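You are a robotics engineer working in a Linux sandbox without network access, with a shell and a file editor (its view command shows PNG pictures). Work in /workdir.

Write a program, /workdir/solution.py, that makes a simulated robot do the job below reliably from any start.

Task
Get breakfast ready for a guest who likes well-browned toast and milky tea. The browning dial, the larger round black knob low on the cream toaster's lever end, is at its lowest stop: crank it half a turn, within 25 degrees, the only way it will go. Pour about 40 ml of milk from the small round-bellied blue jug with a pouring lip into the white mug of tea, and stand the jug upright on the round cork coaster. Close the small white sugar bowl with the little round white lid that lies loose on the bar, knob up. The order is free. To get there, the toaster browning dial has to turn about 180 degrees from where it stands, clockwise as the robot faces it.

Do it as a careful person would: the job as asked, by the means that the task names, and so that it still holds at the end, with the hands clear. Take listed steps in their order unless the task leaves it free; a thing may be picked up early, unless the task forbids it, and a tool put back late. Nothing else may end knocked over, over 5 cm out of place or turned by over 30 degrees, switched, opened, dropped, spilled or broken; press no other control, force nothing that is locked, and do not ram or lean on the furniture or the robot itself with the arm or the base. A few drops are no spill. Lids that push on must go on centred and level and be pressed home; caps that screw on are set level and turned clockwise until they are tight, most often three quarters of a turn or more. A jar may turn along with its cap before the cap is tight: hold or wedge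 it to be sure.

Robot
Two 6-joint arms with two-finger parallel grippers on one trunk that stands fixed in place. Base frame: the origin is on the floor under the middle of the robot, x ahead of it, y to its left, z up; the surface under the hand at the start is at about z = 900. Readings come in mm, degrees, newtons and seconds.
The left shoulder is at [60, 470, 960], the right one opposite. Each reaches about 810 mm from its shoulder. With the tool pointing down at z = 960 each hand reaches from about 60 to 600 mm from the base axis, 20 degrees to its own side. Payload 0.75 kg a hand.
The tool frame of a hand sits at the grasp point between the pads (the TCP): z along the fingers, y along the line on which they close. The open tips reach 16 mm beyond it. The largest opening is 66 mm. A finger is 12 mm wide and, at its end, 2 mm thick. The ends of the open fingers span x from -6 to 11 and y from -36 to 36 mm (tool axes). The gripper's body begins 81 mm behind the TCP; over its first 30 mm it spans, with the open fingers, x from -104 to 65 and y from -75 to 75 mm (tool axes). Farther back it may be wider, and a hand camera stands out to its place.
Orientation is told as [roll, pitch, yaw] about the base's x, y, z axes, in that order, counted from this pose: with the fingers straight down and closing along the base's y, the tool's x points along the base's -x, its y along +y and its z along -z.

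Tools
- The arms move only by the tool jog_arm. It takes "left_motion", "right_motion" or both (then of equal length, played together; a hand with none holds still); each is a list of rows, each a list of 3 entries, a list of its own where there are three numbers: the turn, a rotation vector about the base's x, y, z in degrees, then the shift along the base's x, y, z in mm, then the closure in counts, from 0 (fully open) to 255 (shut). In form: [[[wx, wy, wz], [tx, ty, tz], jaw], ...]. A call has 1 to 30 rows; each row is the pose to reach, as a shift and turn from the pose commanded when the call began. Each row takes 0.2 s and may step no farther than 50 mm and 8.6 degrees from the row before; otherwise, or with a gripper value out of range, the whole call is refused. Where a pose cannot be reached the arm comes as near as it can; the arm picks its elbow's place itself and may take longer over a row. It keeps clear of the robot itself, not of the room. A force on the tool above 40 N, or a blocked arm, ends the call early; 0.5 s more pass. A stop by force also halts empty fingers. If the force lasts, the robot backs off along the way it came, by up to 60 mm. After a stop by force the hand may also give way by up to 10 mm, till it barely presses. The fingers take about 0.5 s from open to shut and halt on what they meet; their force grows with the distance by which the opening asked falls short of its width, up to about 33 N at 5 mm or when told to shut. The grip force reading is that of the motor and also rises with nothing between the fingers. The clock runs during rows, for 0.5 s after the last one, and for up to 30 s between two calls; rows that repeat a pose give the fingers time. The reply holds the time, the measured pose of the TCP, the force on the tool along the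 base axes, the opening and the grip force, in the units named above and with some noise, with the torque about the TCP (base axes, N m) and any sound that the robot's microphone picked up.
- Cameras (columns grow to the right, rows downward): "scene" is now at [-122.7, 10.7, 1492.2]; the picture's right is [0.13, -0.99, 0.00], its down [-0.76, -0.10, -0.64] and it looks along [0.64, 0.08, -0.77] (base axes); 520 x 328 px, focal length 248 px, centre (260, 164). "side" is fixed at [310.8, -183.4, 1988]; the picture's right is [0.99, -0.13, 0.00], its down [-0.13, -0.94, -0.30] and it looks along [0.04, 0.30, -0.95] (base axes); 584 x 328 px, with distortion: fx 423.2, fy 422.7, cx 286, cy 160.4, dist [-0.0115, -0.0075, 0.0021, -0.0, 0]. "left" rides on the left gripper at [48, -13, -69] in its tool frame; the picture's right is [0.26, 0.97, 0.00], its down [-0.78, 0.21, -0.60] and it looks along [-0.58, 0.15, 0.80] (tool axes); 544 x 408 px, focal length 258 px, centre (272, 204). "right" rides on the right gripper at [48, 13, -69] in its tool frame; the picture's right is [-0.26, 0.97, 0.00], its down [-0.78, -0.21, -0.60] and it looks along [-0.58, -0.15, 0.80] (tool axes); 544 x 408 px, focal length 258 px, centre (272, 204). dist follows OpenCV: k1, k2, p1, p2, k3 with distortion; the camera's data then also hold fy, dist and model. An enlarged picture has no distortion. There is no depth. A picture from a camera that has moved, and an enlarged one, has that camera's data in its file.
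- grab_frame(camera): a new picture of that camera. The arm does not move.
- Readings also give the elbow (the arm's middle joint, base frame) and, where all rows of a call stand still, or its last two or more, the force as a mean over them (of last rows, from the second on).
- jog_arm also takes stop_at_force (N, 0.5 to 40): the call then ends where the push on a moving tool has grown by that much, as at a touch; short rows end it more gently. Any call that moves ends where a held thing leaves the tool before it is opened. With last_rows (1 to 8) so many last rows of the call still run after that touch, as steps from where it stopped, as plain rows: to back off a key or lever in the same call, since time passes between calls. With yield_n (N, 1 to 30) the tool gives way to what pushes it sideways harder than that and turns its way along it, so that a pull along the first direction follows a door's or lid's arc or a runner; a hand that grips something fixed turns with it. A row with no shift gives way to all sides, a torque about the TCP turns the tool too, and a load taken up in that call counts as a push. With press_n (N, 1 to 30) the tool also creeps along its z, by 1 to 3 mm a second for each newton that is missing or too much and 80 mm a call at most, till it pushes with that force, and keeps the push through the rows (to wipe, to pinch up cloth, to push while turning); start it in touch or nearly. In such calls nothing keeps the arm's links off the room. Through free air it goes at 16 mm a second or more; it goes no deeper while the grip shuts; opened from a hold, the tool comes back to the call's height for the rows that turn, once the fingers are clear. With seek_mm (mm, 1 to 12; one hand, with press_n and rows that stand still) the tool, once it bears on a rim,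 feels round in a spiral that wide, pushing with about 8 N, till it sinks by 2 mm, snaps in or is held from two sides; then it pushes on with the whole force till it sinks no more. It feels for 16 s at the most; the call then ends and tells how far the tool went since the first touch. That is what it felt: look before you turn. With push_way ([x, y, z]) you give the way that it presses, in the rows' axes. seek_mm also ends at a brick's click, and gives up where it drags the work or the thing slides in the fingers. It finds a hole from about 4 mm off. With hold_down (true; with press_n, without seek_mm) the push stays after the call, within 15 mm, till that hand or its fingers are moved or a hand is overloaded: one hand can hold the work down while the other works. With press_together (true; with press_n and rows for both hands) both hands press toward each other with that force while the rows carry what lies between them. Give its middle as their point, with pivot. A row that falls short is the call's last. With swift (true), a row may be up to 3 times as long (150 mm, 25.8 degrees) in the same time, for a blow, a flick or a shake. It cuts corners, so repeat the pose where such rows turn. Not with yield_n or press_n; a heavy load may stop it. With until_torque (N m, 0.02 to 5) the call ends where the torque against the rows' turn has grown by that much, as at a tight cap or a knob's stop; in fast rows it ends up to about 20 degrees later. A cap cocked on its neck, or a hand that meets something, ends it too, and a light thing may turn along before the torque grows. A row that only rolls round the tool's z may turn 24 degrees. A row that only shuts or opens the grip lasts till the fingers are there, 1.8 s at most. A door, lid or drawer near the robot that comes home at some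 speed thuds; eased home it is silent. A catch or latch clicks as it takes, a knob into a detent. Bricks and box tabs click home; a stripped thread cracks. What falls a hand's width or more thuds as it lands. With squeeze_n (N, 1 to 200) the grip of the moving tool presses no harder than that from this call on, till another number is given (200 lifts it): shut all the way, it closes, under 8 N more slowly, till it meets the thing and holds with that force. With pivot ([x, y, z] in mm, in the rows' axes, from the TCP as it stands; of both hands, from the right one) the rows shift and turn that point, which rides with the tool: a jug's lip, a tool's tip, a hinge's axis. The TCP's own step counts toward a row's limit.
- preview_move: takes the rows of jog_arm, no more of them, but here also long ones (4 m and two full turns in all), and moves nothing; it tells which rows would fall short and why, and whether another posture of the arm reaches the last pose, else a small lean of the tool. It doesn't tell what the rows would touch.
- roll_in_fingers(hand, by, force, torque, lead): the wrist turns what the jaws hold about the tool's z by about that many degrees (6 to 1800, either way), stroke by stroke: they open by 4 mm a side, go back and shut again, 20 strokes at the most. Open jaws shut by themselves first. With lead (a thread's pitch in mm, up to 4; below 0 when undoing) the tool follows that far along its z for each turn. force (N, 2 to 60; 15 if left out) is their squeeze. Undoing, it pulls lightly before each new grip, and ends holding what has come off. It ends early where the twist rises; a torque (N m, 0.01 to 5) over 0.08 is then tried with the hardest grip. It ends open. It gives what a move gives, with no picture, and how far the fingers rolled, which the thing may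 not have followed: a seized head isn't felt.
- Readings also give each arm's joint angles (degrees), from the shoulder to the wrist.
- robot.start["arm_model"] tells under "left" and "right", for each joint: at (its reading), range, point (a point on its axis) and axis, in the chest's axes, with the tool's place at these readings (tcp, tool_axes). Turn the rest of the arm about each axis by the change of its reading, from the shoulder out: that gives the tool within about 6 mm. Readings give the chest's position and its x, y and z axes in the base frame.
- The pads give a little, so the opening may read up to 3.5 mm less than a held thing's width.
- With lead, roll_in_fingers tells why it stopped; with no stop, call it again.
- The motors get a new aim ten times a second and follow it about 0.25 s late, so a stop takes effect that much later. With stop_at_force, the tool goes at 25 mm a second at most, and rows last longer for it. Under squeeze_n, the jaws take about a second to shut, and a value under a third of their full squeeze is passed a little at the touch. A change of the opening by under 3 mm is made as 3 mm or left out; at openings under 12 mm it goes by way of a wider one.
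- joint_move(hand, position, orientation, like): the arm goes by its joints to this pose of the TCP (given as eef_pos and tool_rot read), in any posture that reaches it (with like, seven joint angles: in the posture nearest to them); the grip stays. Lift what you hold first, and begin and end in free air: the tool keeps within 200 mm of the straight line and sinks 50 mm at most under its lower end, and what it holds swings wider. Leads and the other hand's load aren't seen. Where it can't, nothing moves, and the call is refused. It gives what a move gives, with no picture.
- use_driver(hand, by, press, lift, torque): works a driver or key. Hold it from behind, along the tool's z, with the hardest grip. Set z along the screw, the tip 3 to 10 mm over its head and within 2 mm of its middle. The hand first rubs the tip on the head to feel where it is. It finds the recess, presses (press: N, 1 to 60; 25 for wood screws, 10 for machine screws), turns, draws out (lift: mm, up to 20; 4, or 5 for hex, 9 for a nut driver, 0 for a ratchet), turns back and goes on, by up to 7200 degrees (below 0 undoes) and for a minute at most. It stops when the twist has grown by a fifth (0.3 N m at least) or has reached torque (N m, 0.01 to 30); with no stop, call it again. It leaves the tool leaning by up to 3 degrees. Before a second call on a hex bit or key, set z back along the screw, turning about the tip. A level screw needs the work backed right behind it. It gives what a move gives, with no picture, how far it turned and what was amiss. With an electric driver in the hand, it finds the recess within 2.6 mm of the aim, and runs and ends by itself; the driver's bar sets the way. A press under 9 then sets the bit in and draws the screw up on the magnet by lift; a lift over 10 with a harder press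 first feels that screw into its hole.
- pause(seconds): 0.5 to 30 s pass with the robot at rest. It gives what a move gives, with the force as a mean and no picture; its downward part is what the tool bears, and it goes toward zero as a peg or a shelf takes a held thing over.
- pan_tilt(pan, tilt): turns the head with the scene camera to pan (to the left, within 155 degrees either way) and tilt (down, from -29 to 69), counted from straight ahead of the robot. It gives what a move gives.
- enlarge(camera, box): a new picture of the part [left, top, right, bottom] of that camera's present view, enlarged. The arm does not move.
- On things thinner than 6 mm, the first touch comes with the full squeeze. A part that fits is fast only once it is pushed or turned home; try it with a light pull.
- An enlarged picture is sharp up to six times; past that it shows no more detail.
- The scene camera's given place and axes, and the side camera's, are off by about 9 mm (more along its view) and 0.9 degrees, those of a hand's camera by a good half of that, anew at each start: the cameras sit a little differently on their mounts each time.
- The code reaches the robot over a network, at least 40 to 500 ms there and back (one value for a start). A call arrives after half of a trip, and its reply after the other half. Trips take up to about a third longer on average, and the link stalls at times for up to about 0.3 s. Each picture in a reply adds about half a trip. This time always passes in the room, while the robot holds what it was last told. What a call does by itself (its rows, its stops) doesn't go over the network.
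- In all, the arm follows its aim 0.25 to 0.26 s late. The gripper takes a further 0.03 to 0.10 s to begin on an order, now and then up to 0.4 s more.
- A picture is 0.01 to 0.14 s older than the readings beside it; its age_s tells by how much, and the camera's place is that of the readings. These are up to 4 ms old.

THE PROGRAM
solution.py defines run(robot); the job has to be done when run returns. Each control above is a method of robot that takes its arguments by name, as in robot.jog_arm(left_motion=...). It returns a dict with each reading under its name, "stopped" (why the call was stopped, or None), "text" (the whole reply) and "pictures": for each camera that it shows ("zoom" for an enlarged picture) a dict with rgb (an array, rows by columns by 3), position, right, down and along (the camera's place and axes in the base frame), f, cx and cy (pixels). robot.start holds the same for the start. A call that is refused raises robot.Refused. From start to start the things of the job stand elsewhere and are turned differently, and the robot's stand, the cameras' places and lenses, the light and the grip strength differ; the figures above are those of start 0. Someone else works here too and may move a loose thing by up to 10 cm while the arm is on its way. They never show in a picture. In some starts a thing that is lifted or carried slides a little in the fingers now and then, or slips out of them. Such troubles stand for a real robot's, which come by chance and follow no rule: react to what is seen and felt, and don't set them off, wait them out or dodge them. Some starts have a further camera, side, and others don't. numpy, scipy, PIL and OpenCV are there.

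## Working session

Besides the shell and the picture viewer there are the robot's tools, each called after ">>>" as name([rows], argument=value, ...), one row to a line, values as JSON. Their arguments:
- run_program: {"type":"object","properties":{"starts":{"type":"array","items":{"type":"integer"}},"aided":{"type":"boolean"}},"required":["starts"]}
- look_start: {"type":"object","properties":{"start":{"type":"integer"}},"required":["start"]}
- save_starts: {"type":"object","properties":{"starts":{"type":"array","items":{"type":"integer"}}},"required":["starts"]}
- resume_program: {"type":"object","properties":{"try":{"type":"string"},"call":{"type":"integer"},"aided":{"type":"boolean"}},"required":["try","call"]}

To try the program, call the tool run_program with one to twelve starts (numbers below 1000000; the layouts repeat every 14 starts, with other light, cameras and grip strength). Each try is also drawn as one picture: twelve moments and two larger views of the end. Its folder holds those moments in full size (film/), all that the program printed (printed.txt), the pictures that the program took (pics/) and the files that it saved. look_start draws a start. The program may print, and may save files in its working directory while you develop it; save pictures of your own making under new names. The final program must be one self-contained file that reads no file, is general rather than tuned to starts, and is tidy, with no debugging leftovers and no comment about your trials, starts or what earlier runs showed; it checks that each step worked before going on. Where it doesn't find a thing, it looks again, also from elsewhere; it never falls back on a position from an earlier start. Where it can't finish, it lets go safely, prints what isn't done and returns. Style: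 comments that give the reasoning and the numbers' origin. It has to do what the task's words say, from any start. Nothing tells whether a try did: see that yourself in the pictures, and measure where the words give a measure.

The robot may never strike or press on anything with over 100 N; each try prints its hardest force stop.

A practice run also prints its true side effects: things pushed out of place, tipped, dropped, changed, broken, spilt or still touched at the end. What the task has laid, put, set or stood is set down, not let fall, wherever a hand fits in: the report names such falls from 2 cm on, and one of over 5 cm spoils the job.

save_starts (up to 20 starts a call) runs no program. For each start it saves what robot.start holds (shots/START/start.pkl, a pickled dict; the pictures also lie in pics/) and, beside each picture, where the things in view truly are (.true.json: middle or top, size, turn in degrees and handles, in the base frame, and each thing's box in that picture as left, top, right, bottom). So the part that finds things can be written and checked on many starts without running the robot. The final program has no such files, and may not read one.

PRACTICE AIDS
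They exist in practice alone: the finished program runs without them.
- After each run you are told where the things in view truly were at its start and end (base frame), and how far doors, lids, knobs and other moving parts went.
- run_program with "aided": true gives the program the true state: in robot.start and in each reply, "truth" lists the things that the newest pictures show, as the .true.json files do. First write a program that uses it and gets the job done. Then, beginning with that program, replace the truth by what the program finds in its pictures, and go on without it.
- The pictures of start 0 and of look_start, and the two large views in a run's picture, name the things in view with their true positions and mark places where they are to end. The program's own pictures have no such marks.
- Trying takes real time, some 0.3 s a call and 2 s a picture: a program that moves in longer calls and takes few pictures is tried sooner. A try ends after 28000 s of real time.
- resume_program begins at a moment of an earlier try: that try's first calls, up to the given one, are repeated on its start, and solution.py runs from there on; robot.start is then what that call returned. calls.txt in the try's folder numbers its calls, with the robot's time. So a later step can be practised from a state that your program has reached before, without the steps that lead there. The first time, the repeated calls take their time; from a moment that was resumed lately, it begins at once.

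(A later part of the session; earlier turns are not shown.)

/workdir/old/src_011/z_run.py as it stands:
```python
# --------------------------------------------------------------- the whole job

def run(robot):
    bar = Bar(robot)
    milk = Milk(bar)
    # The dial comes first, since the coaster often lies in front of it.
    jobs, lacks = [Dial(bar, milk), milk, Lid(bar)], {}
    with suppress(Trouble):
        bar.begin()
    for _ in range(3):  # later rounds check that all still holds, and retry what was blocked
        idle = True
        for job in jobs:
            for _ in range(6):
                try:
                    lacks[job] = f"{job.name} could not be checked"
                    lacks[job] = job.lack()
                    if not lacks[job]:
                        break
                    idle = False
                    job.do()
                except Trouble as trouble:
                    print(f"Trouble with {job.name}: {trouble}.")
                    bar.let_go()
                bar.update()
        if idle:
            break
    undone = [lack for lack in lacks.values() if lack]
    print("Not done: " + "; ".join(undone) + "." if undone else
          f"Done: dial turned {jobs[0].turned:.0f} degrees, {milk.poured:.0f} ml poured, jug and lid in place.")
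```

```bash
cd /workdir && cat build.sh && wc -l src/*.py && cat src/a_geometry.py src/d_arm.py
```

```text
#!/bin/bash
# dev build: ./build.sh [tmp/xN.py]     final build: ./build.sh final
cd /workdir
if [ "$1" = final ]; then cat src/*.py > solution.py; else cat tmp/watchdog.py src/*.py tmp/dbg.py tmp/dev.py "$@" > solution.py; fi; python3 -m py_compile solution.py
  148 src/a_geometry.py
  177 src/b_shapes.py
  186 src/c_fit.py
  298 src/d_arm.py
  113 src/e_things.py
  299 src/f_bar.py
  295 src/g_milk.py
  101 src/h_dial.py
   78 src/i_lid.py
   36 src/z_run.py
 1731 total
"""Breakfast: turn up the toaster, pour milk into the tea, close the sugar bowl.

Each thing is known by its shape. The head camera finds it, and the hand's
camera fits that shape again close up, which also tells how far the hand truly
is from where the motors say. Every step is judged by a new look, and the next
one is planned from what that look shows.

Lengths are in mm, angles in degrees; a pose is a 4 x 4 matrix in the base frame.
"""
from contextlib import suppress
from functools import cached_property

import cv2
import numpy as np
from scipy.interpolate import CubicSpline, PchipInterpolator
from scipy.spatial.transform import Rotation

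inv, norm = np.linalg.inv, np.linalg.norm

COUNTER = 900.0  # height of the bar, from the robot's description


class Trouble(Exception):
    """A step did not work out; the text says what was seen or felt."""


class Blocked(Trouble):
    """Trying again is of no use until something else has changed."""


# ---------------------------------------------------------------- geometry
# These helpers also take arrays of angles and stacks of poses.

def unit(v):
    v = np.asarray(v, float)
    return v / np.maximum(norm(v, axis=-1, keepdims=True), 1e-9)


def wrap(angle):
    return (angle + 180) % 360 - 180


def bearing(v):
    return np.degrees(np.arctan2(v[..., 1], v[..., 0]))


def shift(x, y, z):
    place = np.stack(np.broadcast_arrays(x, y, z), -1)
    pose = np.tile(np.eye(4), place.shape[:-1] + (1, 1))
    pose[..., :3, 3] = place
    return pose


def turn(i, j, angle):
    """The turn that takes axis i toward axis j."""
    angle = np.radians(angle)
    pose = np.tile(np.eye(4), np.shape(angle) + (1, 1))
    pose[..., i, i] = pose[..., j, j] = np.cos(angle)
    pose[..., j, i], pose[..., i, j] = np.sin(angle), -np.sin(angle)
    return pose


def rx(angle):
    return turn(1, 2, angle)


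def ry(angle):
    return turn(2, 0, angle)


def rz(angle):
    return turn(0, 1, angle)


def origin(pose):
    return pose[..., :3, 3]


def rotate(pose, vectors):
    return np.asarray(vectors, float) @ np.swapaxes(pose[..., :3, :3], -1, -2)


def apply(pose, points):
    """A point, or rows of points, of the pose's own frame in the outer frame."""
    moved = rotate(pose, points)
    return moved + (origin(pose) if np.ndim(points) == 1 else origin(pose)[..., None, :])


def nudge(pose, step):
    """The pose after a step: shift and rotation vector about its own origin."""
    step = np.asarray(step, float)
    spin = Rotation.from_rotvec(step[..., 3:].reshape(-1, 3), degrees=True).as_matrix()
    spun = spin.reshape(step.shape[:-1] + (3, 3)) @ pose[..., :3, :3]
    moved = shift(*np.moveaxis(origin(pose) + step[..., :3], -1, 0))
    moved[..., :3, :3] = spun
    return moved


def step_between(start, end):
    """The step that nudges start onto end."""
    spin = end[..., :3, :3] @ np.swapaxes(start[..., :3, :3], -1, -2)
    spin = Rotation.from_matrix(spin.reshape(-1, 3, 3)).as_rotvec(degrees=True)
    offset = origin(end) - origin(start)
    return np.concatenate([offset, spin.reshape(offset.shape)], -1)


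def lever(arm):
    """Turns a step about one point into the same step about a point `arm` away."""
    matrix = np.eye(6)
    matrix[:3, 3:] = np.radians(np.cross(np.eye(3), arm)).T
    return matrix


def straight(start, end, count):
    return nudge(start, np.linspace(0, 1, count)[:, None] * step_between(start, end))


def heading(pose):
    return bearing(pose[..., :3, 0])


def lean(pose):
    return np.degrees(np.arccos(np.clip(pose[..., 2, 2], -1, 1)))


def standing(pose, height):
    """The same place and heading, but upright and at that height."""
    return shift(pose[0, 3], pose[1, 3], height) @ rz(heading(pose))


def pointing(azimuth, dip):
    """Fingers toward azimuth and `dip` below level, the hand's camera under them."""
    return rz(azimuth) @ ry(90 + np.asarray(dip))


def spread(*sigmas):
    """Covariance of independent errors."""
    return np.diag(np.square(sigmas, dtype=float))


def grid(*axes):
    return np.stack(np.meshgrid(*axes, indexing="ij"), -1).reshape(-1, len(axes)).astype(float)


def around_zero(reach, step):
    return np.arange(-int(reach / step), int(reach / step) + 1) * step


# -------------------------------------------------------------------- arms
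# Lengths, the upper arm's bend and the ranges (less a few degrees) are those of
# robot.start["arm_model"], with the left arm's readings mirrored onto the right.

UPPER_ARM, FOREARM, HAND, BEND = 305.9, 300.0, 199.7, 11.23
LOWEST, HIGHEST = np.array([[-175, -104, 2, -175, -105, -175], [175, 70, 178, 175, 126, 175.0]])
STRETCH = UPPER_ARM + FOREARM - 4  # farther out the elbow is too straight to steer by
DOWN = ry(180)  # the pose from which roll, pitch and yaw are counted
OPEN, AJAR, SHUT = 0, 100, 255  # jaw counts; ajar is 40 mm

# Spheres (x, y, z, radius) in the tool frame that cover the open hand: fingers,
# slide rail, the camera, the bracket opposite it, and the motors up to the wrist.
HAND_SPHERES = np.array(
    [(x, side * y, z, r) for side in (1, -1) for x, y, z, r in [
        (4, 34, 12, 5), (2, 38, -2, 9), (0, 43, -20, 16), (3, 48, -46, 26), (-6, 50, -72, 20),
        (-6, 70, -95, 18), (-6, 35, -97, 22), (54, 14, -79, 15)]]
    + [(25, 0, -100, 25), (-45, 0, -112, 25), (-82, 0, -105, 30), (0, 0, -125, 38), (0, 0, -165, 36),
       (0, 0, -200, 38)], float)


class Arm:
    """One arm: its kinematics, its true pose as far as known, and its moves.

    The true pose is the read one plus an error that a Kalman filter learns from
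    pictures. Its state: six joint offsets, a shift against the head camera's
    map, and a step that holds only near the posture of the last look.
    """

    LOCAL = np.array([3, 3, 3, 0.8, 0.8, 0.8])  # what joint offsets leave unexplained

    def __init__(self, robot, side):
        self.robot, self.side = robot, side
        self.outward = 1 if side == "left" else -1
        self.signs = np.array([-1, 1, 1, -1, 1, -1]) if side == "left" else np.ones(6)
        self.shoulder = shift(60, 470 * self.outward, 960)
        self.read(robot.start)
        self.aim, self.jaw, self.stopped = self.q, OPEN, None
        self.held, self.grip = None, None  # the thing in the fingers and its pose in the tool frame
        self.mount = inv(self.reading) @ camera_pose(robot.start["pictures"][side])  # the camera's given place
        self.camera = self.mount
        # Sized to the "some millimetres and 2 to 6 degrees" that the readings are off.
        self.state, self.last_look = np.zeros(15), self.q
        self.cov = spread(1.3, 1.3, 1.6, 2.6, 2.2, 2.6, 16, 12, 2, *self.LOCAL)

    # Kinematics

    def frames(self, q):
        """Each joint's frame, and last the tool's."""
        q = np.moveaxis(q, -1, 0)
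        waist = self.shoulder @ rz(q[0])
        elbow = waist @ ry(q[1] + BEND) @ shift(0, 0, UPPER_ARM) @ ry(q[2] - BEND)
        forearm = elbow @ shift(0, 0, FOREARM) @ rz(q[3])
        wrist = forearm @ ry(q[4])
        return waist, waist, elbow, forearm, wrist, wrist, wrist @ rz(q[5]) @ shift(0, 0, HAND)

    def forward(self, q):
        return self.frames(q)[-1]

    def wrist(self, pose):
        """The wrist's centre as seen from the shoulder."""
        return apply(pose, [0, 0, -HAND]) - origin(self.shoulder)

    def inverse(self, pose, bent):
        """Joint angles with the wrist bent down (1) or up (-1); out of reach, the nearest."""
        wrist = self.wrist(pose)
        span = np.clip(norm(wrist, axis=-1), 50, STRETCH)
        slope = np.degrees(np.arctan2(norm(wrist[..., :2], axis=-1), wrist[..., 2]))
        above, below = (np.degrees(np.arccos((a * a + span ** 2 - b * b) / (2 * a * span)))
                        for a, b in ((UPPER_ARM, FOREARM), (FOREARM, UPPER_ARM)))
        rest = ry(-slope - below) @ rz(-bearing(wrist)) @ pose
        return np.stack([bearing(wrist), slope - above - BEND, above + below + BEND, bearing(bent * rest[..., :2, 2]),
                         bent * lean(rest), bearing(bent * rest[..., 2, :2] * [-1, 1])], -1)

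    def effect(self, q):
        """How the filter's state moves the tool at these joint angles."""
        *joints, tool = self.frames(q)
        columns = []
        for frame, axis in zip(joints, (2, 1, 1, 2, 1, 2)):
            axis = frame[..., :3, axis]
            columns.append(np.concatenate([np.radians(np.cross(axis, origin(tool) - origin(frame))), axis], -1))
        same = np.broadcast_to(np.eye(6), q.shape[:-1] + (6, 6))
        return np.concatenate([np.stack(columns, -1), same[..., :3], same * self.nearness(q)[..., None, None]], -1)

    def nearness(self, q):
        apart = step_between(self.forward(self.last_look), self.forward(q)) / np.repeat([200, 50], 3)
        return np.exp(-np.sum(apart ** 2, -1))

    def true(self, q):
        return nudge(self.forward(q), self.effect(q) @ self.state)

    def solve(self, pose, bent=None):
        """The joint readings at which the tool truly has that pose."""
        bent = bent or self.bent
        q = self.inverse(pose, bent)
        for _ in range(2):
            q = self.inverse(nudge(pose, -self.effect(q) @ self.state), bent)
        return q

    def slack(self, q):
        """Room to the nearest limit: degrees to a joint's end or a straight wrist, or 2.5 mm of reach each."""
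        reach = STRETCH - norm(self.wrist(self.forward(q)), axis=-1)
        return np.min([np.minimum(q - LOWEST, HIGHEST - q).min(-1), abs(q[..., 4]) - 8, reach / 2.5], 0)

    def raised(self, pose, height):
        """The pose lifted to at least that height, and drawn in as far as the reach asks."""
        pose = shift(0, 0, max(0, height - pose[2, 3])) @ pose
        wrist = self.wrist(pose)
        most = np.sqrt(max((STRETCH - 15) ** 2 - wrist[2] ** 2, 1))
        return shift(*(wrist[:2] * min(0, most / norm(wrist[:2]) - 1)), 0) @ pose

    def sweep(self, start, end, count=40):
        """Poses from start to end on an arc about the shoulder; an upright load stays upright."""
        ends, rests = [], []
        for pose in (start, end):
            wrist, azimuth = self.wrist(pose), bearing(pose[:3, 2])
            ends.append([bearing(wrist), norm(wrist[:2]), wrist[2], wrap(azimuth - bearing(wrist))])
            rests.append(rz(-azimuth) @ shift(*-origin(pose)) @ pose)
        swing, out, up, aside = np.linspace(*ends, count).T
        return self.shoulder @ rz(swing) @ shift(out, 0, up) @ rz(aside) @ straight(*rests, count) @ shift(0, 0, HAND)

    def spheres(self, q, grip=None, load=()):
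        """Centres and radii of spheres that cover hand, forearm and a load."""
        pose, elbow = self.true(q), origin(self.frames(q)[2])[..., None, :]
        hand = apply(pose, HAND_SPHERES[:, :3])
        centres = [hand, elbow + (hand[..., -1:, :] - elbow) * np.linspace(0, 0.85, 6)[:, None]]
        radii = [HAND_SPHERES[:, 3], np.full(6, 38)]
        if len(load):
            centres.append(apply(pose @ grip, load[:, :3]))
            radii.append(load[:, 3])
        return np.concatenate(centres, -2), np.concatenate(radii)

    # Readings and pictures

    def read(self, reply):
        self.reading = shift(*reply[self.side + "_eef_pos"])
        self.reading[:3, :3] = Rotation.from_euler("xyz", reply[self.side + "_tool_rot"], degrees=True).as_matrix()
        self.reading = self.reading @ DOWN
        self.bent = 1 if reply[self.side + "_joint angles"][5] >= 0 else -1
        self.q = self.inverse(self.reading, self.bent)  # finer than the joint readings, which are rounded
        self.width = reply[self.side + "_width"]

    @property
    def pose(self):
        return self.true(self.q)

    def calibrate(self):
        """Finds the camera's place on the hand from where the open fingers show."""
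        picture = Picture(self.robot.grab_frame(camera=self.side)["pictures"][self.side], self.camera)
        fingers, cov = finger_edges(self.width), spread(5, 5, 5, 0.35, 0.35, 0.35)
        offsets = grid(*[around_zero(reach, 1.3) for reach in (16, 12, 16)])
        start = shift(*offsets[rate(picture, fingers, np.eye(4), offsets, 1.3).argmax()])
        fit = Fit(picture, fingers, start, np.eye(4), cov, reaches=(2, 1.5, 1, 1, 0.7, 0.7))
        if fit.quality > 0.5:
            self.camera = inv(fit.pose) @ self.camera
        return fit.quality > 0.5

    def picture(self):
        return self.placed(self.robot.grab_frame(camera=self.side)["pictures"][self.side])

    def placed(self, data):
        self.reading = camera_pose(data) @ inv(self.mount)  # the arm may have crept since its last reply
        self.q = self.inverse(self.reading, self.bent)
        self.refresh()
        picture = Picture(data, self.pose @ self.camera)
        picture.hide(self.pose, finger_parts(self.width))
        return picture

    def refresh(self):
        """Before a look: the local error has faded as the arm left the place where it was measured."""
        keep = np.r_[np.ones(9), np.full(6, self.nearness(self.q))]
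        self.state, self.last_look = keep * self.state, self.q
        self.cov = keep[:, None] * self.cov * keep + np.diag((1 - keep ** 2) * np.r_[np.zeros(9), self.LOCAL ** 2])

    def learn(self, fit, effect, cov):
        """Kalman update from a fit whose prior had covariance cov and depends so on the state."""
        gain = self.cov @ effect.T @ inv(cov)
        self.state = self.state + gain @ fit.step
        self.cov = self.cov - gain @ (cov - fit.cov) @ gain.T

    # Moves

    def call(self, command, aim, **arguments):
        try:
            reply = getattr(self.robot, command)(**arguments)
        except self.robot.Refused as refusal:
            raise Trouble(f"a move of the {self.side} arm was refused: {refusal}") from refusal
        self.read(reply)
        self.stopped = reply["stopped"]
        self.aim = self.q if self.stopped else aim
        if self.stopped:
            raise Trouble(f"the {self.side} arm was stopped: {self.stopped}")

    def jump(self, q):
        """Goes by the joints, for long ways with an empty hand."""
        pose = self.forward(q)
        angles = Rotation.from_matrix((pose @ DOWN)[:3, :3]).as_euler("xyz", degrees=True)
        self.call("joint_move", q, hand=self.side, position=origin(pose).tolist(), orientation=angles.tolist(),
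                  like=np.insert(q * self.signs, 2, 0).tolist())

    def send(self, aims):
        for first in range(0, len(aims), 30):
            batch = np.array(aims[first:first + 30])
            steps = step_between(self.forward(self.aim), self.forward(batch))
            rows = [[step[3:].tolist(), step[:3].tolist(), int(self.jaw)] for step in steps]
            self.call("jog_arm", batch[-1], **{self.side + "_motion": rows})

    def trailing(self, q):
        """The least and most by which friction leaves each joint's reading beyond its aim.

        Measured in slow moves to and fro; the shoulder trails the more, the
        farther out it has to lift the hand and the heavier the load is.
        """
        out = norm((apply(self.forward(q), [0, 0, -120]) - origin(self.shoulder))[:2])
        sag = 0.003 * out * (self.held.mass if self.held else 0)
        return (np.array([-0.2, -0.3 + 0.001 * out + sag, -0.15, -0.25, -0.15, -0.2]),
                np.array([0.2, -0.45 + 0.0063 * out + sag, 0.8, 0.25, 0.4, 0.2]))

    def follow(self, path, pace=15.0):
        """Leads the readings along a path of joint angles at about `pace` mm a row.

        Near full stretch the joints' friction alone reads as up to 40 N, which
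        stops the arm in free air. There, and only there, it goes on more slowly.
        """
        path = np.atleast_2d(path)
        for tries_left in (2, 1, 0):
            try:
                return self.lead(path, pace)
            except Trouble:
                if not (tries_left and "force" in (self.stopped or "") and norm(self.wrist(self.reading)) > 550):
                    raise
                path, pace = path[min(norm(path - self.q, axis=1).argmin() + 1, len(path) - 1):], pace / 2

    def lead(self, path, pace):
        if self.stopped:  # rows count from the aim, which is unknown after a stop: set a new one
            self.jump(self.q - np.mean(self.trailing(self.q), 0))
        path = np.vstack([self.q, path])
        poses = self.forward(path)
        steps = step_between(poses[:-1], poses[1:])
        # A degree counts as 6 mm, which is about the ratio of a row's two limits.
        length = np.cumsum(np.r_[0, np.maximum(norm(steps[:, :3], axis=1), 6 * norm(steps[:, 3:], axis=1)) + 1e-6])
        count = int(length[-1] / pace) + (3 if length[-1] > pace else 1)
        speed = np.minimum(np.minimum(np.arange(count), np.arange(count)[::-1]) + 1, 3)  # eases in and out
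        places = np.cumsum(speed) / speed.sum() * length[-1]
        path = np.transpose([np.interp(places, length, joint) for joint in path.T])
        lag, last, aims = self.q - self.aim, self.q, []
        least, most = self.trailing(self.q)
        under, over = np.minimum(lag - least, 0), np.maximum(lag - most, 0)  # a load adds its own share
        for q in path:
            # A joint that turns back has to be led across its whole band of friction.
            least, most = self.trailing(q)
            lag = np.clip(lag - 6 * (q - last), least + under, most + over)
            aims.append(np.clip(q - lag, LOWEST, HIGHEST))
            last = q
        self.send(aims)

    def glide(self, pose, pace=15.0):
        """Moves the tool in a straight line."""
        self.follow(self.solve(straight(self.pose, pose, 12)[1:]), pace)

    def settle(self, pose, point=(0, 0, 0), within=1.0):
        """Brings a point that rides on the tool to where it belongs at that pose.

        The big joints stick and slip by 2 to 3 mm at the hand, so the rest is
        made up with the wrist alone, for under a degree of lean.
        """
        for _ in range(5):
            wrist = apply(self.pose, [0, 0, -HAND])
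            have, want = apply(self.pose, point) - wrist, apply(pose, point) - wrist
            spin = np.degrees(np.cross(unit(have), unit(want)))
            if norm(self.wrist(self.pose) - self.wrist(pose)) > 3.5 * within:
                self.follow(self.solve(pose))
            elif np.radians(norm(spin)) * norm(have) > within:
                turned = nudge(self.reading @ shift(0, 0, -HAND), np.r_[0, 0, 0, spin]) @ shift(0, 0, HAND)
                self.follow(self.inverse(turned, self.bent))
            else:
                break

    def touch_down(self, pose):
        """Lowers the load to that tool pose, and on until something holds the tool up.

        The arm gives about 1 mm per newton, so this presses only lightly.
        """
        for depth in (5, 10, 15, 20):
            self.glide(shift(0, 0, -depth) @ pose, 4)
            if self.pose[2, 3] > pose[2, 3] - depth + 3:
                break
        self.send([self.q - np.clip(self.q - self.aim, *self.trailing(self.q))])  # stops pressing

    def set_jaw(self, jaw):
        self.jaw = jaw
        self.send([self.aim] * 3)

    def back_off(self, distance=70):
        """Back and up at 38 degrees, which clears handles, rims and the toaster's lever."""
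        way = pointing(bearing(self.pose[:3, 2]), 38)[:3, 2]
        self.glide(self.raised(shift(*(-distance * way)) @ self.pose, 0), 10)
```

```bash
cd /workdir && cat src/g_milk.py
```

```text
# -------------------------------------------------------------------- milk

def neck_grip(dip, aside):
    """The tool's pose on the jug: the fingers dip by `dip` and point `aside` degrees off the lip's way.

    The belly (75 mm) is wider than the hand opens, the neck (58 mm) is not. At
    a height of 89 the pads bear on both sides of the waist, so the jug can't swing.
    """
    return shift(0, 0, 89) @ pointing(180 + aside, dip) @ shift(-3, 0, -2)


class Hold:
    """One arm's hold of the jug; grip is the jug's pose in the tool frame."""

    # Dips, and the angles off the lip at which the fingers then pass handle and lip by 3 mm or more.
    ANGLES = [(dip, side * aside) for dip, asides in ((55, (0, 25, 48, 140, 180)), (45, (0, 25, 47, 140, 160)),
                                                      (35, (0, 30, 140, 180)), (25, (0, 22)))
              for aside in asides for side in ((1, -1) if aside % 180 else (1,))]

    def __init__(self, arm, dip, aside, grip=None):
        self.arm, self.dip, self.aside = arm, dip, aside
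        self.grip = inv(neck_grip(dip, aside)) if grip is None else grip
        self.tool = inv(self.grip)
        self.way = pointing(180 + aside, min(dip, 38))[:3, 2]  # just steep enough to pass over the handle


LIP = np.array([-39.0, 0, 100])
BORE = 33.9  # the mug's inner radius where the tea stands
# What the jug can hold (ml) at a tilt, reckoned from its inner profile.
TILTS, HOLDS_ML = np.array([(40, 185), (45, 168), (50, 145), (55, 119), (60, 91), (65, 65), (70, 41), (75, 22),
                            (80, 8), (86, 0)]).T
DRY_TILT = 42  # only a jug that is two thirds full would run at this tilt


def pouring(mug, azimuth, skew, tilt):
    """The jug's pose when tilted toward `azimuth`, with its lip `skew` degrees off that way.

    The lip is 14 mm short of the mug's middle, since the stream runs forward,
    and so high that the jug's shoulder passes the rim by 15 mm.
    """
    height = MUG.height + np.interp(tilt, (30, 40, 50, 60, 70), (68, 49, 36, 26, 22))
    return shift(*origin(mug)) @ rz(azimuth) @ shift(-14, 0, height) @ ry(tilt) @ rz(180 + skew) @ shift(*-LIP)


def tea_level(picture, mug):
    """Height of the tea in the mug: the topmost edge on the far inner wall. None if it doesn't show.

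    Clear tea makes a darker step there and milky tea a paler one, so any change of tone counts.
    """
    heights = np.arange(48, 89, 0.25)
    around = shift(*origin(mug)) @ rz(bearing(origin(mug) - picture.eye) + around_zero(68, 3))
    wall = apply(around, [(BORE, 0, height) for height in heights])
    ray = picture.eye - wall
    at_rim = wall + ray * ((mug[2, 3] + MUG.height - wall[..., 2]) / ray[..., 2])[..., None]
    pixels, _ = picture.project(wall)
    shown = picture.shows(pixels) & (norm((at_rim - origin(mug))[..., :2], axis=-1) < BORE - 2)
    shown = np.logical_and.accumulate(shown[:, ::-1], 1)[:, ::-1]  # in view all the way down from the rim
    tones = picture.sample(pixels)
    change, shown, heights = tones[:, 6:] - tones[:, :-6], shown[:, :-6], heights[3:-3]
    strength = np.array([norm(np.median(change[column, i], 0)) if column.sum() >= 10 else np.nan
                         for i, column in enumerate(shown.T)])
    edges = np.flatnonzero(strength > 0.06)  # the bare wall gives under 0.035, the tea's edge 0.1 to 0.4
    if not len(edges) or edges[-1] < 8 or np.isnan(strength[edges[-1] - 8]):
        return None
    near = slice(edges[-1] - 8, edges[-1] + 4)
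    return heights[near][np.flatnonzero(strength[near] > strength[near].max() / 2)[-1]] - 1  # the edge is 2 mm wide


def effort(ease):
    """What a step with that much room costs in a plan; an easy one costs 1."""
    return 1 + (np.clip(16 - ease, 0, 20) / 6) ** 2 + 30 * (ease < 0) + 1000 * (ease < -4)


class Milk:
    """Pours the milk and stands the jug on the coaster.

    Often no one hold reaches jug, mug and coaster. The jug is then set down on
    the way and taken anew, perhaps by the other hand. Choices are compared by
    their ease: the least room to any limit of the arm or to any thing, in
    degrees or steps of about 2 mm.
    """

    name = "the milk"
    AMOUNT = 40
    CENTRED = 14  # the jug's foot is wholly on the coaster up to 23 mm off its middle

    def __init__(self, bar):
        self.bar, self.jug, self.mug, self.coaster = bar, bar.jug, bar.mug, bar.coaster
        self.holds = [Hold(arm, *angles) for arm in bar.arms for angles in Hold.ANGLES]
        self.first_level, self.poured = None, 0.0
        self.tilt = DRY_TILT  # the steepest so far

    # Planning

    def ease(self, hold, tools, ignore=()):
        q = hold.arm.solve(tools, 1)
        ease = hold.arm.slack(q)
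        fine = ease > -4
        ease[fine] = np.minimum(ease[fine], self.bar.clearance(hold.arm, q[fine], hold.grip, self.jug, ignore) / 1.5)
        return ease

    def effort_at(self, hold, places):
        """Of taking or leaving the jug at each of these poses."""
        moves = (np.eye(4), shift(*(-60 * hold.way)), shift(0, 0, 25))
        ease = self.ease(hold, np.stack([places @ move @ hold.tool for move in moves]), [self.coaster]).min(0)
        return effort(ease) + 0.03 * abs(hold.dip - 45)  # at 45 the hand's camera sees the jug best

    def best_pour(self, hold):
        """Effort, azimuth and skew of the best way to pour with this hold.

        Tilting a little beside the lip turns the fingers outward and so gains
        reach; up to 30 degrees the lip is still the rim's lowest point.
        """
        if abs(hold.aside) > 90:  # from the lip's side the hand would be in the mug's way
            return np.inf, 0, 0
        azimuth, skew = grid(np.arange(0, 360, 10), np.sign(hold.aside) * np.array([0, 10, 20, 28])).T
        jugs = np.stack([pouring(self.mug.pose, azimuth, skew, tilt) for tilt in (DRY_TILT, 55, 68, 82)])
        handle = apply(self.mug.pose, [(46, 0, 78), (58, 0, 77), (68, 0, 66)])
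        centres = apply(jugs, self.jug.spheres[:, :3])
        over_handle = (norm(centres[..., None, :] - handle, axis=-1).min(-1) - self.jug.spheres[:, 3]).min(-1)
        ease = np.minimum(self.ease(hold, jugs @ hold.tool, [self.mug]), over_handle / 1.5 - 1).min(0)
        efforts = effort(ease) + (skew / 18) ** 2 - 0.002 * ease
        best = efforts.argmin()
        return efforts[best], azimuth[best], skew[best]

    def places(self):
        """Poses to set the jug down at: on the coaster, and on bare spots in among the job's things."""
        others = [thing.pose for thing in self.bar.things if thing.pose is not None and thing is not self.jug]
        among = [thing.pose[:2, 3] for thing in self.bar.things if thing.seen and thing is not self.bar.toaster]
        hull = cv2.convexHull(np.float32(among))
        spots = [shift(x, y, COUNTER) for x, y in grid(np.arange(280, 640, 40), around_zero(480, 40))
                 if cv2.pointPolygonTest(hull, (x, y), True) > -10
                 and apart(np.array(others), shift(x, y, 0)).min() > 105]
        spots = [shift(*apply(self.coaster.pose, [0, 0, COASTER.height]))] + spots[::len(spots) // 30 + 1]
        return np.concatenate([spot @ rz(np.arange(0, 360, 15)) for spot in spots])

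    def outlook(self, places):
        """The effort still to come with the jug standing at each place: after the pour, and before it."""
        table = np.array([self.effort_at(hold, places) for hold in self.holds])

        def relayed(efforts):
            for _ in range(2):
                efforts = np.minimum(efforts, (table + (table + efforts).min(1, keepdims=True)).min(0))
            return efforts

        after = relayed(np.where(apart(places, self.coaster.pose) < 1, 0, np.inf))
        if self.enough():
            return after, after
        pours = np.array([self.best_pour(hold)[0] for hold in self.holds])
        return after, relayed((table + (pours + (table + after).min(1))[:, None]).min(0))

    def options(self, hold, places, after, before):
        """With the jug in this hold: the effort of pouring now, and of setting it down first."""
        row = self.effort_at(hold, places)
        return np.inf if self.enough() else self.best_pour(hold)[0] + (row + after).min(), (row + before).min()

    # Measuring

    def enough(self):
        return self.poured > self.AMOUNT - 6

    def measure(self, camera, most=np.inf):
        """Reads from the tea's rise how much is poured; False if the reading fails or can't be true."""
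        picture = self.bar.confirm(camera, self.mug)
        level = picture and tea_level(picture, self.mug.pose)
        if not level:
            return False
        self.first_level = self.first_level or level
        poured = (level - self.first_level) * np.pi * BORE ** 2 / 1000
        plausible = self.poured - 8 < poured < self.poured + most
        if plausible:
            self.poured = poured
        return plausible

    def out_of_view(self, arm, pose, eye):
        """The nearest pose at which hand and jug leave the mug's mouth open to the head camera."""
        offsets = grid(around_zero(125, 25), around_zero(125, 25), [0, 40, 80])
        q = arm.solve(shift(*offsets.T) @ pose)
        centres, radii = arm.spheres(q, arm.grip, self.jug.spheres)
        mouth = apply(self.mug.pose, [0, 0, MUG.height])
        free = (norm(np.cross(centres - mouth, unit(eye - mouth)), axis=-1) - radii).min(-1)
        room = np.minimum(arm.slack(q), self.bar.clearance(arm, q, arm.grip, self.jug) - 15)
        return shift(*offsets[np.argmax(np.minimum(free, 35) - 0.1 * norm(offsets, axis=1) - 999 * (room < 0))]) @ pose

    # Doing

    def next_tilt(self):
        """Aims a little short. Until milk is seen to run, no step can give more than 30 ml."""
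        wanted = 0.85 * (self.AMOUNT - self.poured) if self.poured > 5 else 30
        return max(np.interp(wanted - np.interp(self.tilt, TILTS, HOLDS_ML), -HOLDS_ML, TILTS), self.tilt + 0.7)

    def pour(self, hold):
        bar, arm = self.bar, hold.arm
        _, azimuth, skew = self.best_pour(hold)

        def tool(tilt):
            return pouring(self.mug.pose, azimuth, skew, tilt) @ inv(arm.grip)

        def hover():
            """So high that the jug's foot is above the mug's rim."""
            return arm.raised(tool(DRY_TILT), tool(DRY_TILT)[2, 3] + 35)

        def tip(end, pace):
            tilts = np.linspace(lean(arm.pose @ arm.grip), end, 10)[1:]
            arm.follow(arm.solve(tool(tilts)), pace)

        def rise():
            if lean(arm.pose @ arm.grip) > DRY_TILT + 3:
                tip(DRY_TILT, 15)
            arm.glide(hover(), 10)

        def look(most):
            bar.check_grip(arm)
            camera = bar.head()
            bar.watch_load(arm, camera)
            if not self.measure(camera, most):
                rise()
                bar.travel(arm, self.out_of_view(arm, hover(), camera.whole.eye))
                if not self.measure(bar.head()):
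                    raise Trouble("the tea's level is not to be seen")
                return False
            return True

        # The jug comes upright, with the wrist where it will be for the pour.
        upright = rz(bearing(hover()[:3, 2]) - bearing(hold.tool[:3, 2])) @ hold.tool
        upright = arm.raised(shift(*(arm.wrist(hover()) - arm.wrist(upright))) @ upright, COUNTER + 205)
        bar.travel(arm, upright)
        bar.check_grip(arm)
        bar.watch_load(arm, bar.head())
        try:
            bar.travel(arm, hover())
            in_place = look(8)
            for _ in range(12):
                if self.poured > self.AMOUNT - 2 or self.tilt >= TILTS[-1]:
                    break
                if not in_place:
                    bar.travel(arm, hover())
                    bar.check_grip(arm)
                if lean(arm.pose @ arm.grip) < DRY_TILT + 3:
                    arm.glide(tool(DRY_TILT), 6)
                    arm.settle(tool(DRY_TILT), apply(arm.grip, LIP), 1.5)
                    tip(max(DRY_TILT, self.tilt - 3), 8)
                tilt, before = self.next_tilt(), self.tilt
                tip(tilt, 4)
                arm.send([arm.aim] * 8)  # 2 s for the stream to end
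                self.tilt = max(lean(arm.pose @ arm.grip), before + 0.5)
                in_place = look(np.interp(before, TILTS, HOLDS_ML) - np.interp(tilt, TILTS, HOLDS_ML) + 12)
        finally:
            if arm.width > 10:
                if apart(arm.pose @ arm.grip @ shift(*LIP), self.mug.pose) < 30:
                    rise()
                bar.travel(arm, upright)

    def set_down(self, hold, place):
        bar, arm = self.bar, hold.arm
        on_coaster = apart(place, self.coaster.pose) < 1
        bar.travel(arm, shift(0, 0, 30) @ place @ inv(arm.grip))
        bar.check_grip(arm)
        camera = bar.head()
        bar.watch_load(arm, camera)
        if on_coaster and bar.confirm(camera, self.coaster):
            place[:2, 3] = self.coaster.pose[:2, 3]
        bar.leave(arm, place)

    def lack(self):
        """What is still to be done, by a new look; empty if nothing."""
        self.bar.need(self.jug, self.mug, self.coaster)
        self.measure(self.bar.head())
        if not self.enough() and self.tilt < TILTS[-1]:
            return f"only {max(self.poured, 0):.0f} ml of milk are in the tea"
        return "the jug is not on the coaster" * bool(apart(self.jug.pose, self.coaster.pose) > self.CENTRED)

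    def do(self, allowed=None):
        """Takes the jug once, pours if that is due, and sets it down; if given, only at allowed places."""
        bar, jug, places = self.bar, self.jug, self.places()
        after, before = self.outlook(places)
        if allowed:
            after, before = (np.where(allowed(places), efforts, np.inf) for efforts in (after, before))
        efforts = [self.effort_at(hold, jug.pose[None])[0] for hold in self.holds]
        efforts = [first + min(self.options(hold, places, after, before)) if first < 1000 else np.inf
                   for hold, first in zip(self.holds, efforts)]
        if min(efforts) > 1000:
            raise Blocked("the hands can't bring the jug to both the mug and the coaster")
        hold = self.holds[np.argmin(efforts)]
        bar.take(hold.arm, jug, lambda: jug.pose @ hold.tool, rotate(jug.pose, hold.way), (52, 63))
        hold = Hold(hold.arm, hold.dip, hold.aside, hold.arm.grip)
        now, later = self.options(hold, places, after, before)
        if now < later + 1:
            self.pour(hold)
            bar.check_grip(hold.arm)
            hold = Hold(hold.arm, hold.dip, hold.aside, hold.arm.grip)
        efforts = self.effort_at(hold, places) + (after if now < later + 1 else before)
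        self.set_down(hold, places[efforts.argmin()] if efforts.min() < 1000 else bar.taken_from)
```

```bash
cd /workdir && cat src/f_bar.py src/z_run.py
```

```text
# ------------------------------------------------ the bar: map and ways across

def about(pose, point, cov):
    """The covariance of a pose whose errors are known about another point."""
    matrix = lever(origin(pose) - point)
    return matrix @ cov @ matrix.T


def apart(one, other):
    return norm((origin(one) - origin(other))[..., :2], axis=-1)


def grounded(pose, eye, height):
    """A fit is least sure along the line of sight: slides it along that line to a known height."""
    ray = origin(pose) - eye
    return standing(shift(*(ray * (height - pose[2, 3]) / ray[2])) @ pose, height)


class Bar:
    """Keeps the map of the things, and takes the hands safely from place to place."""

    GAZES = [{"pan": 0, "tilt": 42}, {"pan": 20, "tilt": 38}, {"pan": -20, "tilt": 46}]  # the first shows all of the bar

    def __init__(self, robot):
        self.robot = robot
        self.arms = [Arm(robot, "left"), Arm(robot, "right")]
        self.things = job_things()
        self.mug, self.jug, self.bowl, self.toaster, self.lid, self.coaster = self.things
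        self.taken_from = None  # where the thing in the fingers stood

    def begin(self):
        for arm in self.arms:
            calibrated = arm.calibrate()
            self.park(arm)
            if not calibrated:  # the fingers now have another background
                arm.calibrate()
        self.robot.pan_tilt(**self.GAZES[0])
        self.update()

    # Looking with the head

    def head_picture(self, data):
        picture = Picture(data, camera_pose(data))
        corners = grid(*[(-0.8, 0.8)] * 3)
        for arm in self.arms:
            centres, radii = arm.spheres(arm.q)
            rest = (6, 7, *range(14, len(radii)))  # the fingers' own shape is finer than their spheres
            picture.hide(np.eye(4), [centres[i] + radii[i] * corners for i in rest])
            picture.hide(arm.pose, finger_parts(arm.width))
            if arm.held:
                arm.held.pose = arm.pose @ arm.grip
        return picture

    def head(self):
        return Camera(self.robot, "scene", self.head_picture, 0.9)

    def screen(self, picture, thing, pose):
        """Masks the things that are held, stand on this one, or between it and the camera."""
        for other in (self.mug, self.jug, self.bowl, self.lid):
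            if other is not thing and other.pose is not None:
                nearer = apart(other.pose, picture.pose) < apart(pose, picture.pose) - 30
                on_top = apart(other.pose, pose) < 60 and other.pose[2, 3] > pose[2, 3] + 3
                if nearer or on_top or any(arm.held is other for arm in self.arms):
                    picture.hide(other.pose, other.shape.parts)
        return picture

    def close_up(self, camera, thing, pose):
        return self.screen(camera.close_up(apply(pose, thing.shape.middle)), thing, pose)

    def inspect(self, camera, thing, pose):
        """The thing's fit in a close-up of that place, or None."""
        return thing.identify(self.close_up(camera, thing, pose), pose, camera.doubt(pose, 7, 1.5))

    def search(self, camera, thing):
        fits = []
        for pose in thing.candidates(camera.wide, COUNTER):
            fits += filter(None, [self.inspect(camera, thing, pose)])
            if fits and fits[-1].quality > 0.75:  # other things' outlines match far less
                break
        return max(fits, key=Fit.merit, default=None)

    def find(self, thing, camera):
        """Looks where the thing was, then all over the bar; tells whether it was seen."""
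        fit = thing.pose is not None and self.inspect(camera, thing, standing(thing.pose, thing.pose[2, 3]))
        fit = fit or self.search(camera, thing)
        thing.seen = bool(fit)
        if fit:
            height = COUNTER
            for upper, lower, rise in ((self.jug, self.coaster, COASTER.height), (self.lid, self.bowl, SEAT)):
                if thing is upper and lower.pose is not None and apart(fit.pose, lower.pose) < 45:
                    height += rise
            thing.pose = grounded(fit.pose, camera.whole.eye, height)
        return thing.seen

    def update(self):
        """Someone may have moved any of the things."""
        camera = self.head()
        for thing in self.things:
            self.find(thing, camera)

    def other_views(self):
        for gaze in self.GAZES[1:]:
            self.robot.pan_tilt(**gaze)
            yield self.head()
        for arm in self.arms:  # from above, nothing hides behind another thing
            self.travel(arm, shift(320, 240 * arm.outward, 1150) @ pointing(-25 * arm.outward, 90))
            yield Camera(self.robot, arm.side, arm.placed, 3)
            self.park(arm)

    def need(self, *things):
        """Looks from elsewhere for those of these things that the last look has missed."""
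        if not all(thing.seen for thing in things):
            with suppress(Trouble):
                for camera in self.other_views():
                    if all([thing.seen or self.find(thing, camera) for thing in things]):
                        break
            self.robot.pan_tilt(**self.GAZES[0])
            for arm in self.arms:
                self.park(arm)
        for thing in things:
            if not thing.seen:
                raise Blocked(f"the {thing.name} is not to be seen")

    # Looking with a hand

    def sight(self, arm, thing, share=0.15):
        """Fits the thing in the hand's picture; corrects the arm's error and the thing's place.

        Returns the picture, placed so that it agrees with the map, or None if
        the thing isn't there or less than that share of it shows.
        """
        picture = self.screen(arm.picture(), thing, thing.pose)
        effect = -lever(origin(thing.pose) - origin(arm.pose)) @ arm.effect(arm.q)
        cov = effect @ arm.cov @ effect.T + spread(*thing.doubt)
        fit = locate(picture, thing.shape, thing.pose, cov)
        if fit.quality < 0.45 or fit.seen < share or fit.surprise > 6:
            return None
        relative = inv(arm.pose) @ fit.pose
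        arm.learn(fit, effect, cov)
        # What the arm's error doesn't explain is the thing's own.
        middle = apply(arm.pose @ relative, thing.shape.middle)
        thing.pose = standing(arm.pose @ relative, thing.pose[2, 3])
        thing.pose[:2, 3] += (middle - apply(thing.pose, thing.shape.middle))[:2]
        picture.pose = thing.pose @ inv(fit.pose) @ picture.pose
        return picture

    def expect(self, arm, thing):
        picture = self.sight(arm, thing)
        if not picture:
            raise Trouble(f"the {thing.name} is not where it was")
        return picture

    def check_grip(self, arm):
        """Measures how the held thing sits in the fingers now."""
        picture, expected = arm.picture(), arm.pose @ arm.grip
        for mm, degrees in ((2, 3), (5, 12)):
            cov = about(expected, origin(arm.pose), spread(mm, mm, mm, degrees, degrees, degrees))
            fit = locate(picture, arm.held.shape, expected, cov)
            if fit.quality > 0.5 and arm.width > 10:
                arm.held.pose, arm.grip = fit.pose, inv(arm.pose) @ fit.pose
                return
        raise Trouble(f"the {arm.held.name} is not in the fingers as it was")

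    def watch_load(self, arm, camera):
        """Corrects the arm's error by where the head sees the thing in its fingers."""
        arm.refresh()
        expected = arm.pose @ arm.grip
        effect = lever(origin(expected) - origin(arm.pose)) @ arm.effect(arm.q)
        cov = effect @ arm.cov @ effect.T + camera.doubt(expected, 1.5, 1)
        fit = locate(self.close_up(camera, arm.held, expected), arm.held.shape, expected, cov)
        if fit.quality > 0.5 and fit.seen > 0.25 and fit.surprise < 5:
            arm.learn(fit, effect, cov)

    def confirm(self, camera, thing):
        """The head's close-up of a thing that a hand may partly hide; None if too little shows."""
        picture = self.close_up(camera, thing, thing.pose)
        fit = locate(picture, thing.shape, thing.pose, camera.doubt(thing.pose, 5, 3))
        if fit.seen < 0.25:
            return None
        if fit.quality < 0.33:  # the arm's shadow alone brings it down to 0.45
            raise Trouble(f"the {thing.name} is not where it was")
        thing.pose = grounded(fit.pose, picture.eye, thing.pose[2, 3])
        picture.pose = thing.pose @ inv(fit.pose) @ picture.pose
        return picture

    # Keeping clear

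    def clearance(self, arm, q, grip=None, load=None, ignore=()):
        """The least distance of hand, forearm and load from the things on the bar."""
        centres, radii = arm.spheres(q, grip, load.spheres if load else ())
        hand = len(HAND_SPHERES)
        least = (centres[..., :hand, 2] - radii[:hand] - COUNTER).min(-1)
        known = [thing for thing in self.things if thing.pose is not None]
        blocks = [(thing.pose, block) for thing in known if thing not in ignore and thing is not load
                  for block in thing.blocks]
        # Behind the job's things stand kettle, teapot and the like: stay out, or 260 mm above.
        back = max([thing.pose[0, 3] for thing in known] + [450]) + 115
        blocks.append((shift(back, 0, COUNTER), (500, 0, 500, 1500, 0, 260)))
        for pose, (x, y, half_x, half_y, corner, height) in blocks:
            local = (centres - origin(pose)) @ pose[:3, :3]
            aside = norm(np.maximum(abs(local[..., :2] - (x, y)) - (half_x, half_y), 0), axis=-1) - corner
            above = local[..., 2] - height
            distance = np.where((aside > 0) & (above > 0), np.hypot(aside, above), np.maximum(aside, above))
            least = np.minimum(least, (distance - radii).min(-1))
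        return least

    def travel(self, arm, goal, bent=1):
        """Goes up, across and down to that tool pose, no higher than it takes to keep clear."""
        start, routes = arm.pose, []
        for height in (0, *range(1025, 1280, 25)):
            first, last = arm.raised(start, height), arm.raised(goal, height)
            up, down = arm.solve(straight(start, first, 12)), arm.solve(straight(last, goal, 12), bent)
            across = arm.solve(arm.sweep(first, last)) if arm.held else np.linspace(up[-1], down[0], 40)
            path = np.vstack([up, across, down])
            clear = self.clearance(arm, path, arm.grip, arm.held)
            # Only next to its ends may the way be as narrow as they are.
            tool = origin(arm.forward(path))
            wanted = np.minimum.reduce([np.full(len(path), 30)] + [
                clear[end] - 3 + 0.1 * norm(tool - tool[end], axis=1) for end in (0, -1)])
            if abs(np.diff(path, axis=0)).max() < 45:  # no joint has to swing round through its end
                routes.append((min(0, (clear - wanted).min()), -height, up, across, down))
                if routes[-1][0] == 0:
                    break
        shortfall, _, up, across, down = max(routes, key=lambda route: route[:2], default=(-99,) * 5)
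        if shortfall < -15:
            raise Trouble(f"there is no clear way for the {arm.side} arm")
        if arm.held:
            arm.follow(np.vstack([up, across, down]))
        else:
            arm.follow(up, 30)
            arm.jump(down[0])
            arm.follow(down, 25)

    def park(self, arm):
        """High up and out to the side, where the arm hides nothing from the head."""
        rest = shift(290, 520 * arm.outward, 1215) @ pointing(10 * arm.outward, 70)
        if norm(origin(arm.pose) - origin(rest)) < 60:
            return
        if any(thing.pose is not None for thing in self.things):
            self.travel(arm, rest)
        else:
            arm.jump(arm.solve(rest, 1))

    # Taking and leaving

    def take(self, arm, thing, tool, way, widths):
        """Grips the thing at the tool pose that `tool()` gives, coming along `way`, and lifts it."""
        def short(distance):
            return shift(*(-distance * unit(way))) @ tool()

        # The first look is from far enough for the arm's whole error.
        self.travel(arm, arm.raised(shift(0, 0, 15) @ short(105), 0))
        for distance in (45, 0):
            self.expect(arm, thing)
            arm.glide(short(distance), 12)
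            arm.settle(short(distance))
        self.expect(arm, thing)
        arm.settle(tool())
        arm.set_jaw(SHUT)
        if not widths[0] < arm.width < widths[1]:
            raise Trouble(f"the fingers closed to {arm.width} mm, which doesn't fit the {thing.name}")
        arm.held, arm.grip, self.taken_from = thing, inv(arm.pose) @ thing.pose, thing.pose
        self.check_grip(arm)
        arm.glide(arm.raised(shift(0, 0, 20) @ arm.pose, 0), 8)
        self.check_grip(arm)

    def leave(self, arm, place):
        """Lowers the held thing from just above that pose, and lets go."""
        arm.settle(shift(0, 0, 12) @ place @ inv(arm.grip), origin(arm.grip))
        arm.touch_down(place @ inv(arm.grip))
        arm.held.pose, arm.held = place, None
        self.withdraw(arm)

    def withdraw(self, arm):
        if arm.jaw == SHUT:
            arm.set_jaw(AJAR if arm.width < 30 else OPEN)
        if self.clearance(arm, arm.q) < 60:
            arm.back_off()
        if arm.jaw != OPEN:
            arm.set_jaw(OPEN)
        self.park(arm)

    def let_go(self):
        """After trouble: what is still held goes back to where it stood, and the hands go clear."""
        for arm in self.arms:
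            for _ in range(3):  # the way back may meet trouble of its own
                with suppress(Trouble):
                    if arm.held and arm.width < 10:
                        arm.held.pose, arm.held = standing(arm.pose @ arm.grip, COUNTER), None
                    if arm.held:
                        with suppress(Trouble):
                            self.check_grip(arm)
                        self.travel(arm, shift(0, 0, 25) @ self.taken_from @ inv(arm.grip))
                        self.leave(arm, self.taken_from)
                    else:
                        self.withdraw(arm)
                    break


# --------------------------------------------------------------- the whole job

def work(bar, job):
    """Works at a job till a look shows it done. Tells what it still lacks, and whether a hand was put to it."""
    lack, worked = f"{job.name} could not be checked", False
    for tries_left in reversed(range(7)):  # the milk alone may need three holds
        try:
            lack = job.lack()
            if not lack or not tries_left:
                break
            job.do()
        except Blocked as blocked:
            return f"{lack} ({blocked})", worked
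        except Trouble as trouble:
            print(f"Trouble with {job.name}: {trouble}.")
            bar.let_go()
        worked = True
        bar.update()
    return lack, worked


def run(robot):
    bar = Bar(robot)
    milk = Milk(bar)
    dial = Dial(bar, milk)
    with suppress(Trouble):
        bar.begin()
    for _ in range(3):  # later rounds check that all still holds, and retry what was blocked
        # The dial comes first, since the coaster often lies in front of it.
        lacks, worked = zip(*[work(bar, job) for job in (dial, milk, Lid(bar))])
        if not any(worked):
            break
    if any(lacks):
        print(f"Not done: {'; '.join(filter(None, lacks))}.")
    else:
        print(f"Done: dial turned {dial.turned:.0f} degrees, {milk.poured:.0f} ml poured, jug and lid in place.")
```

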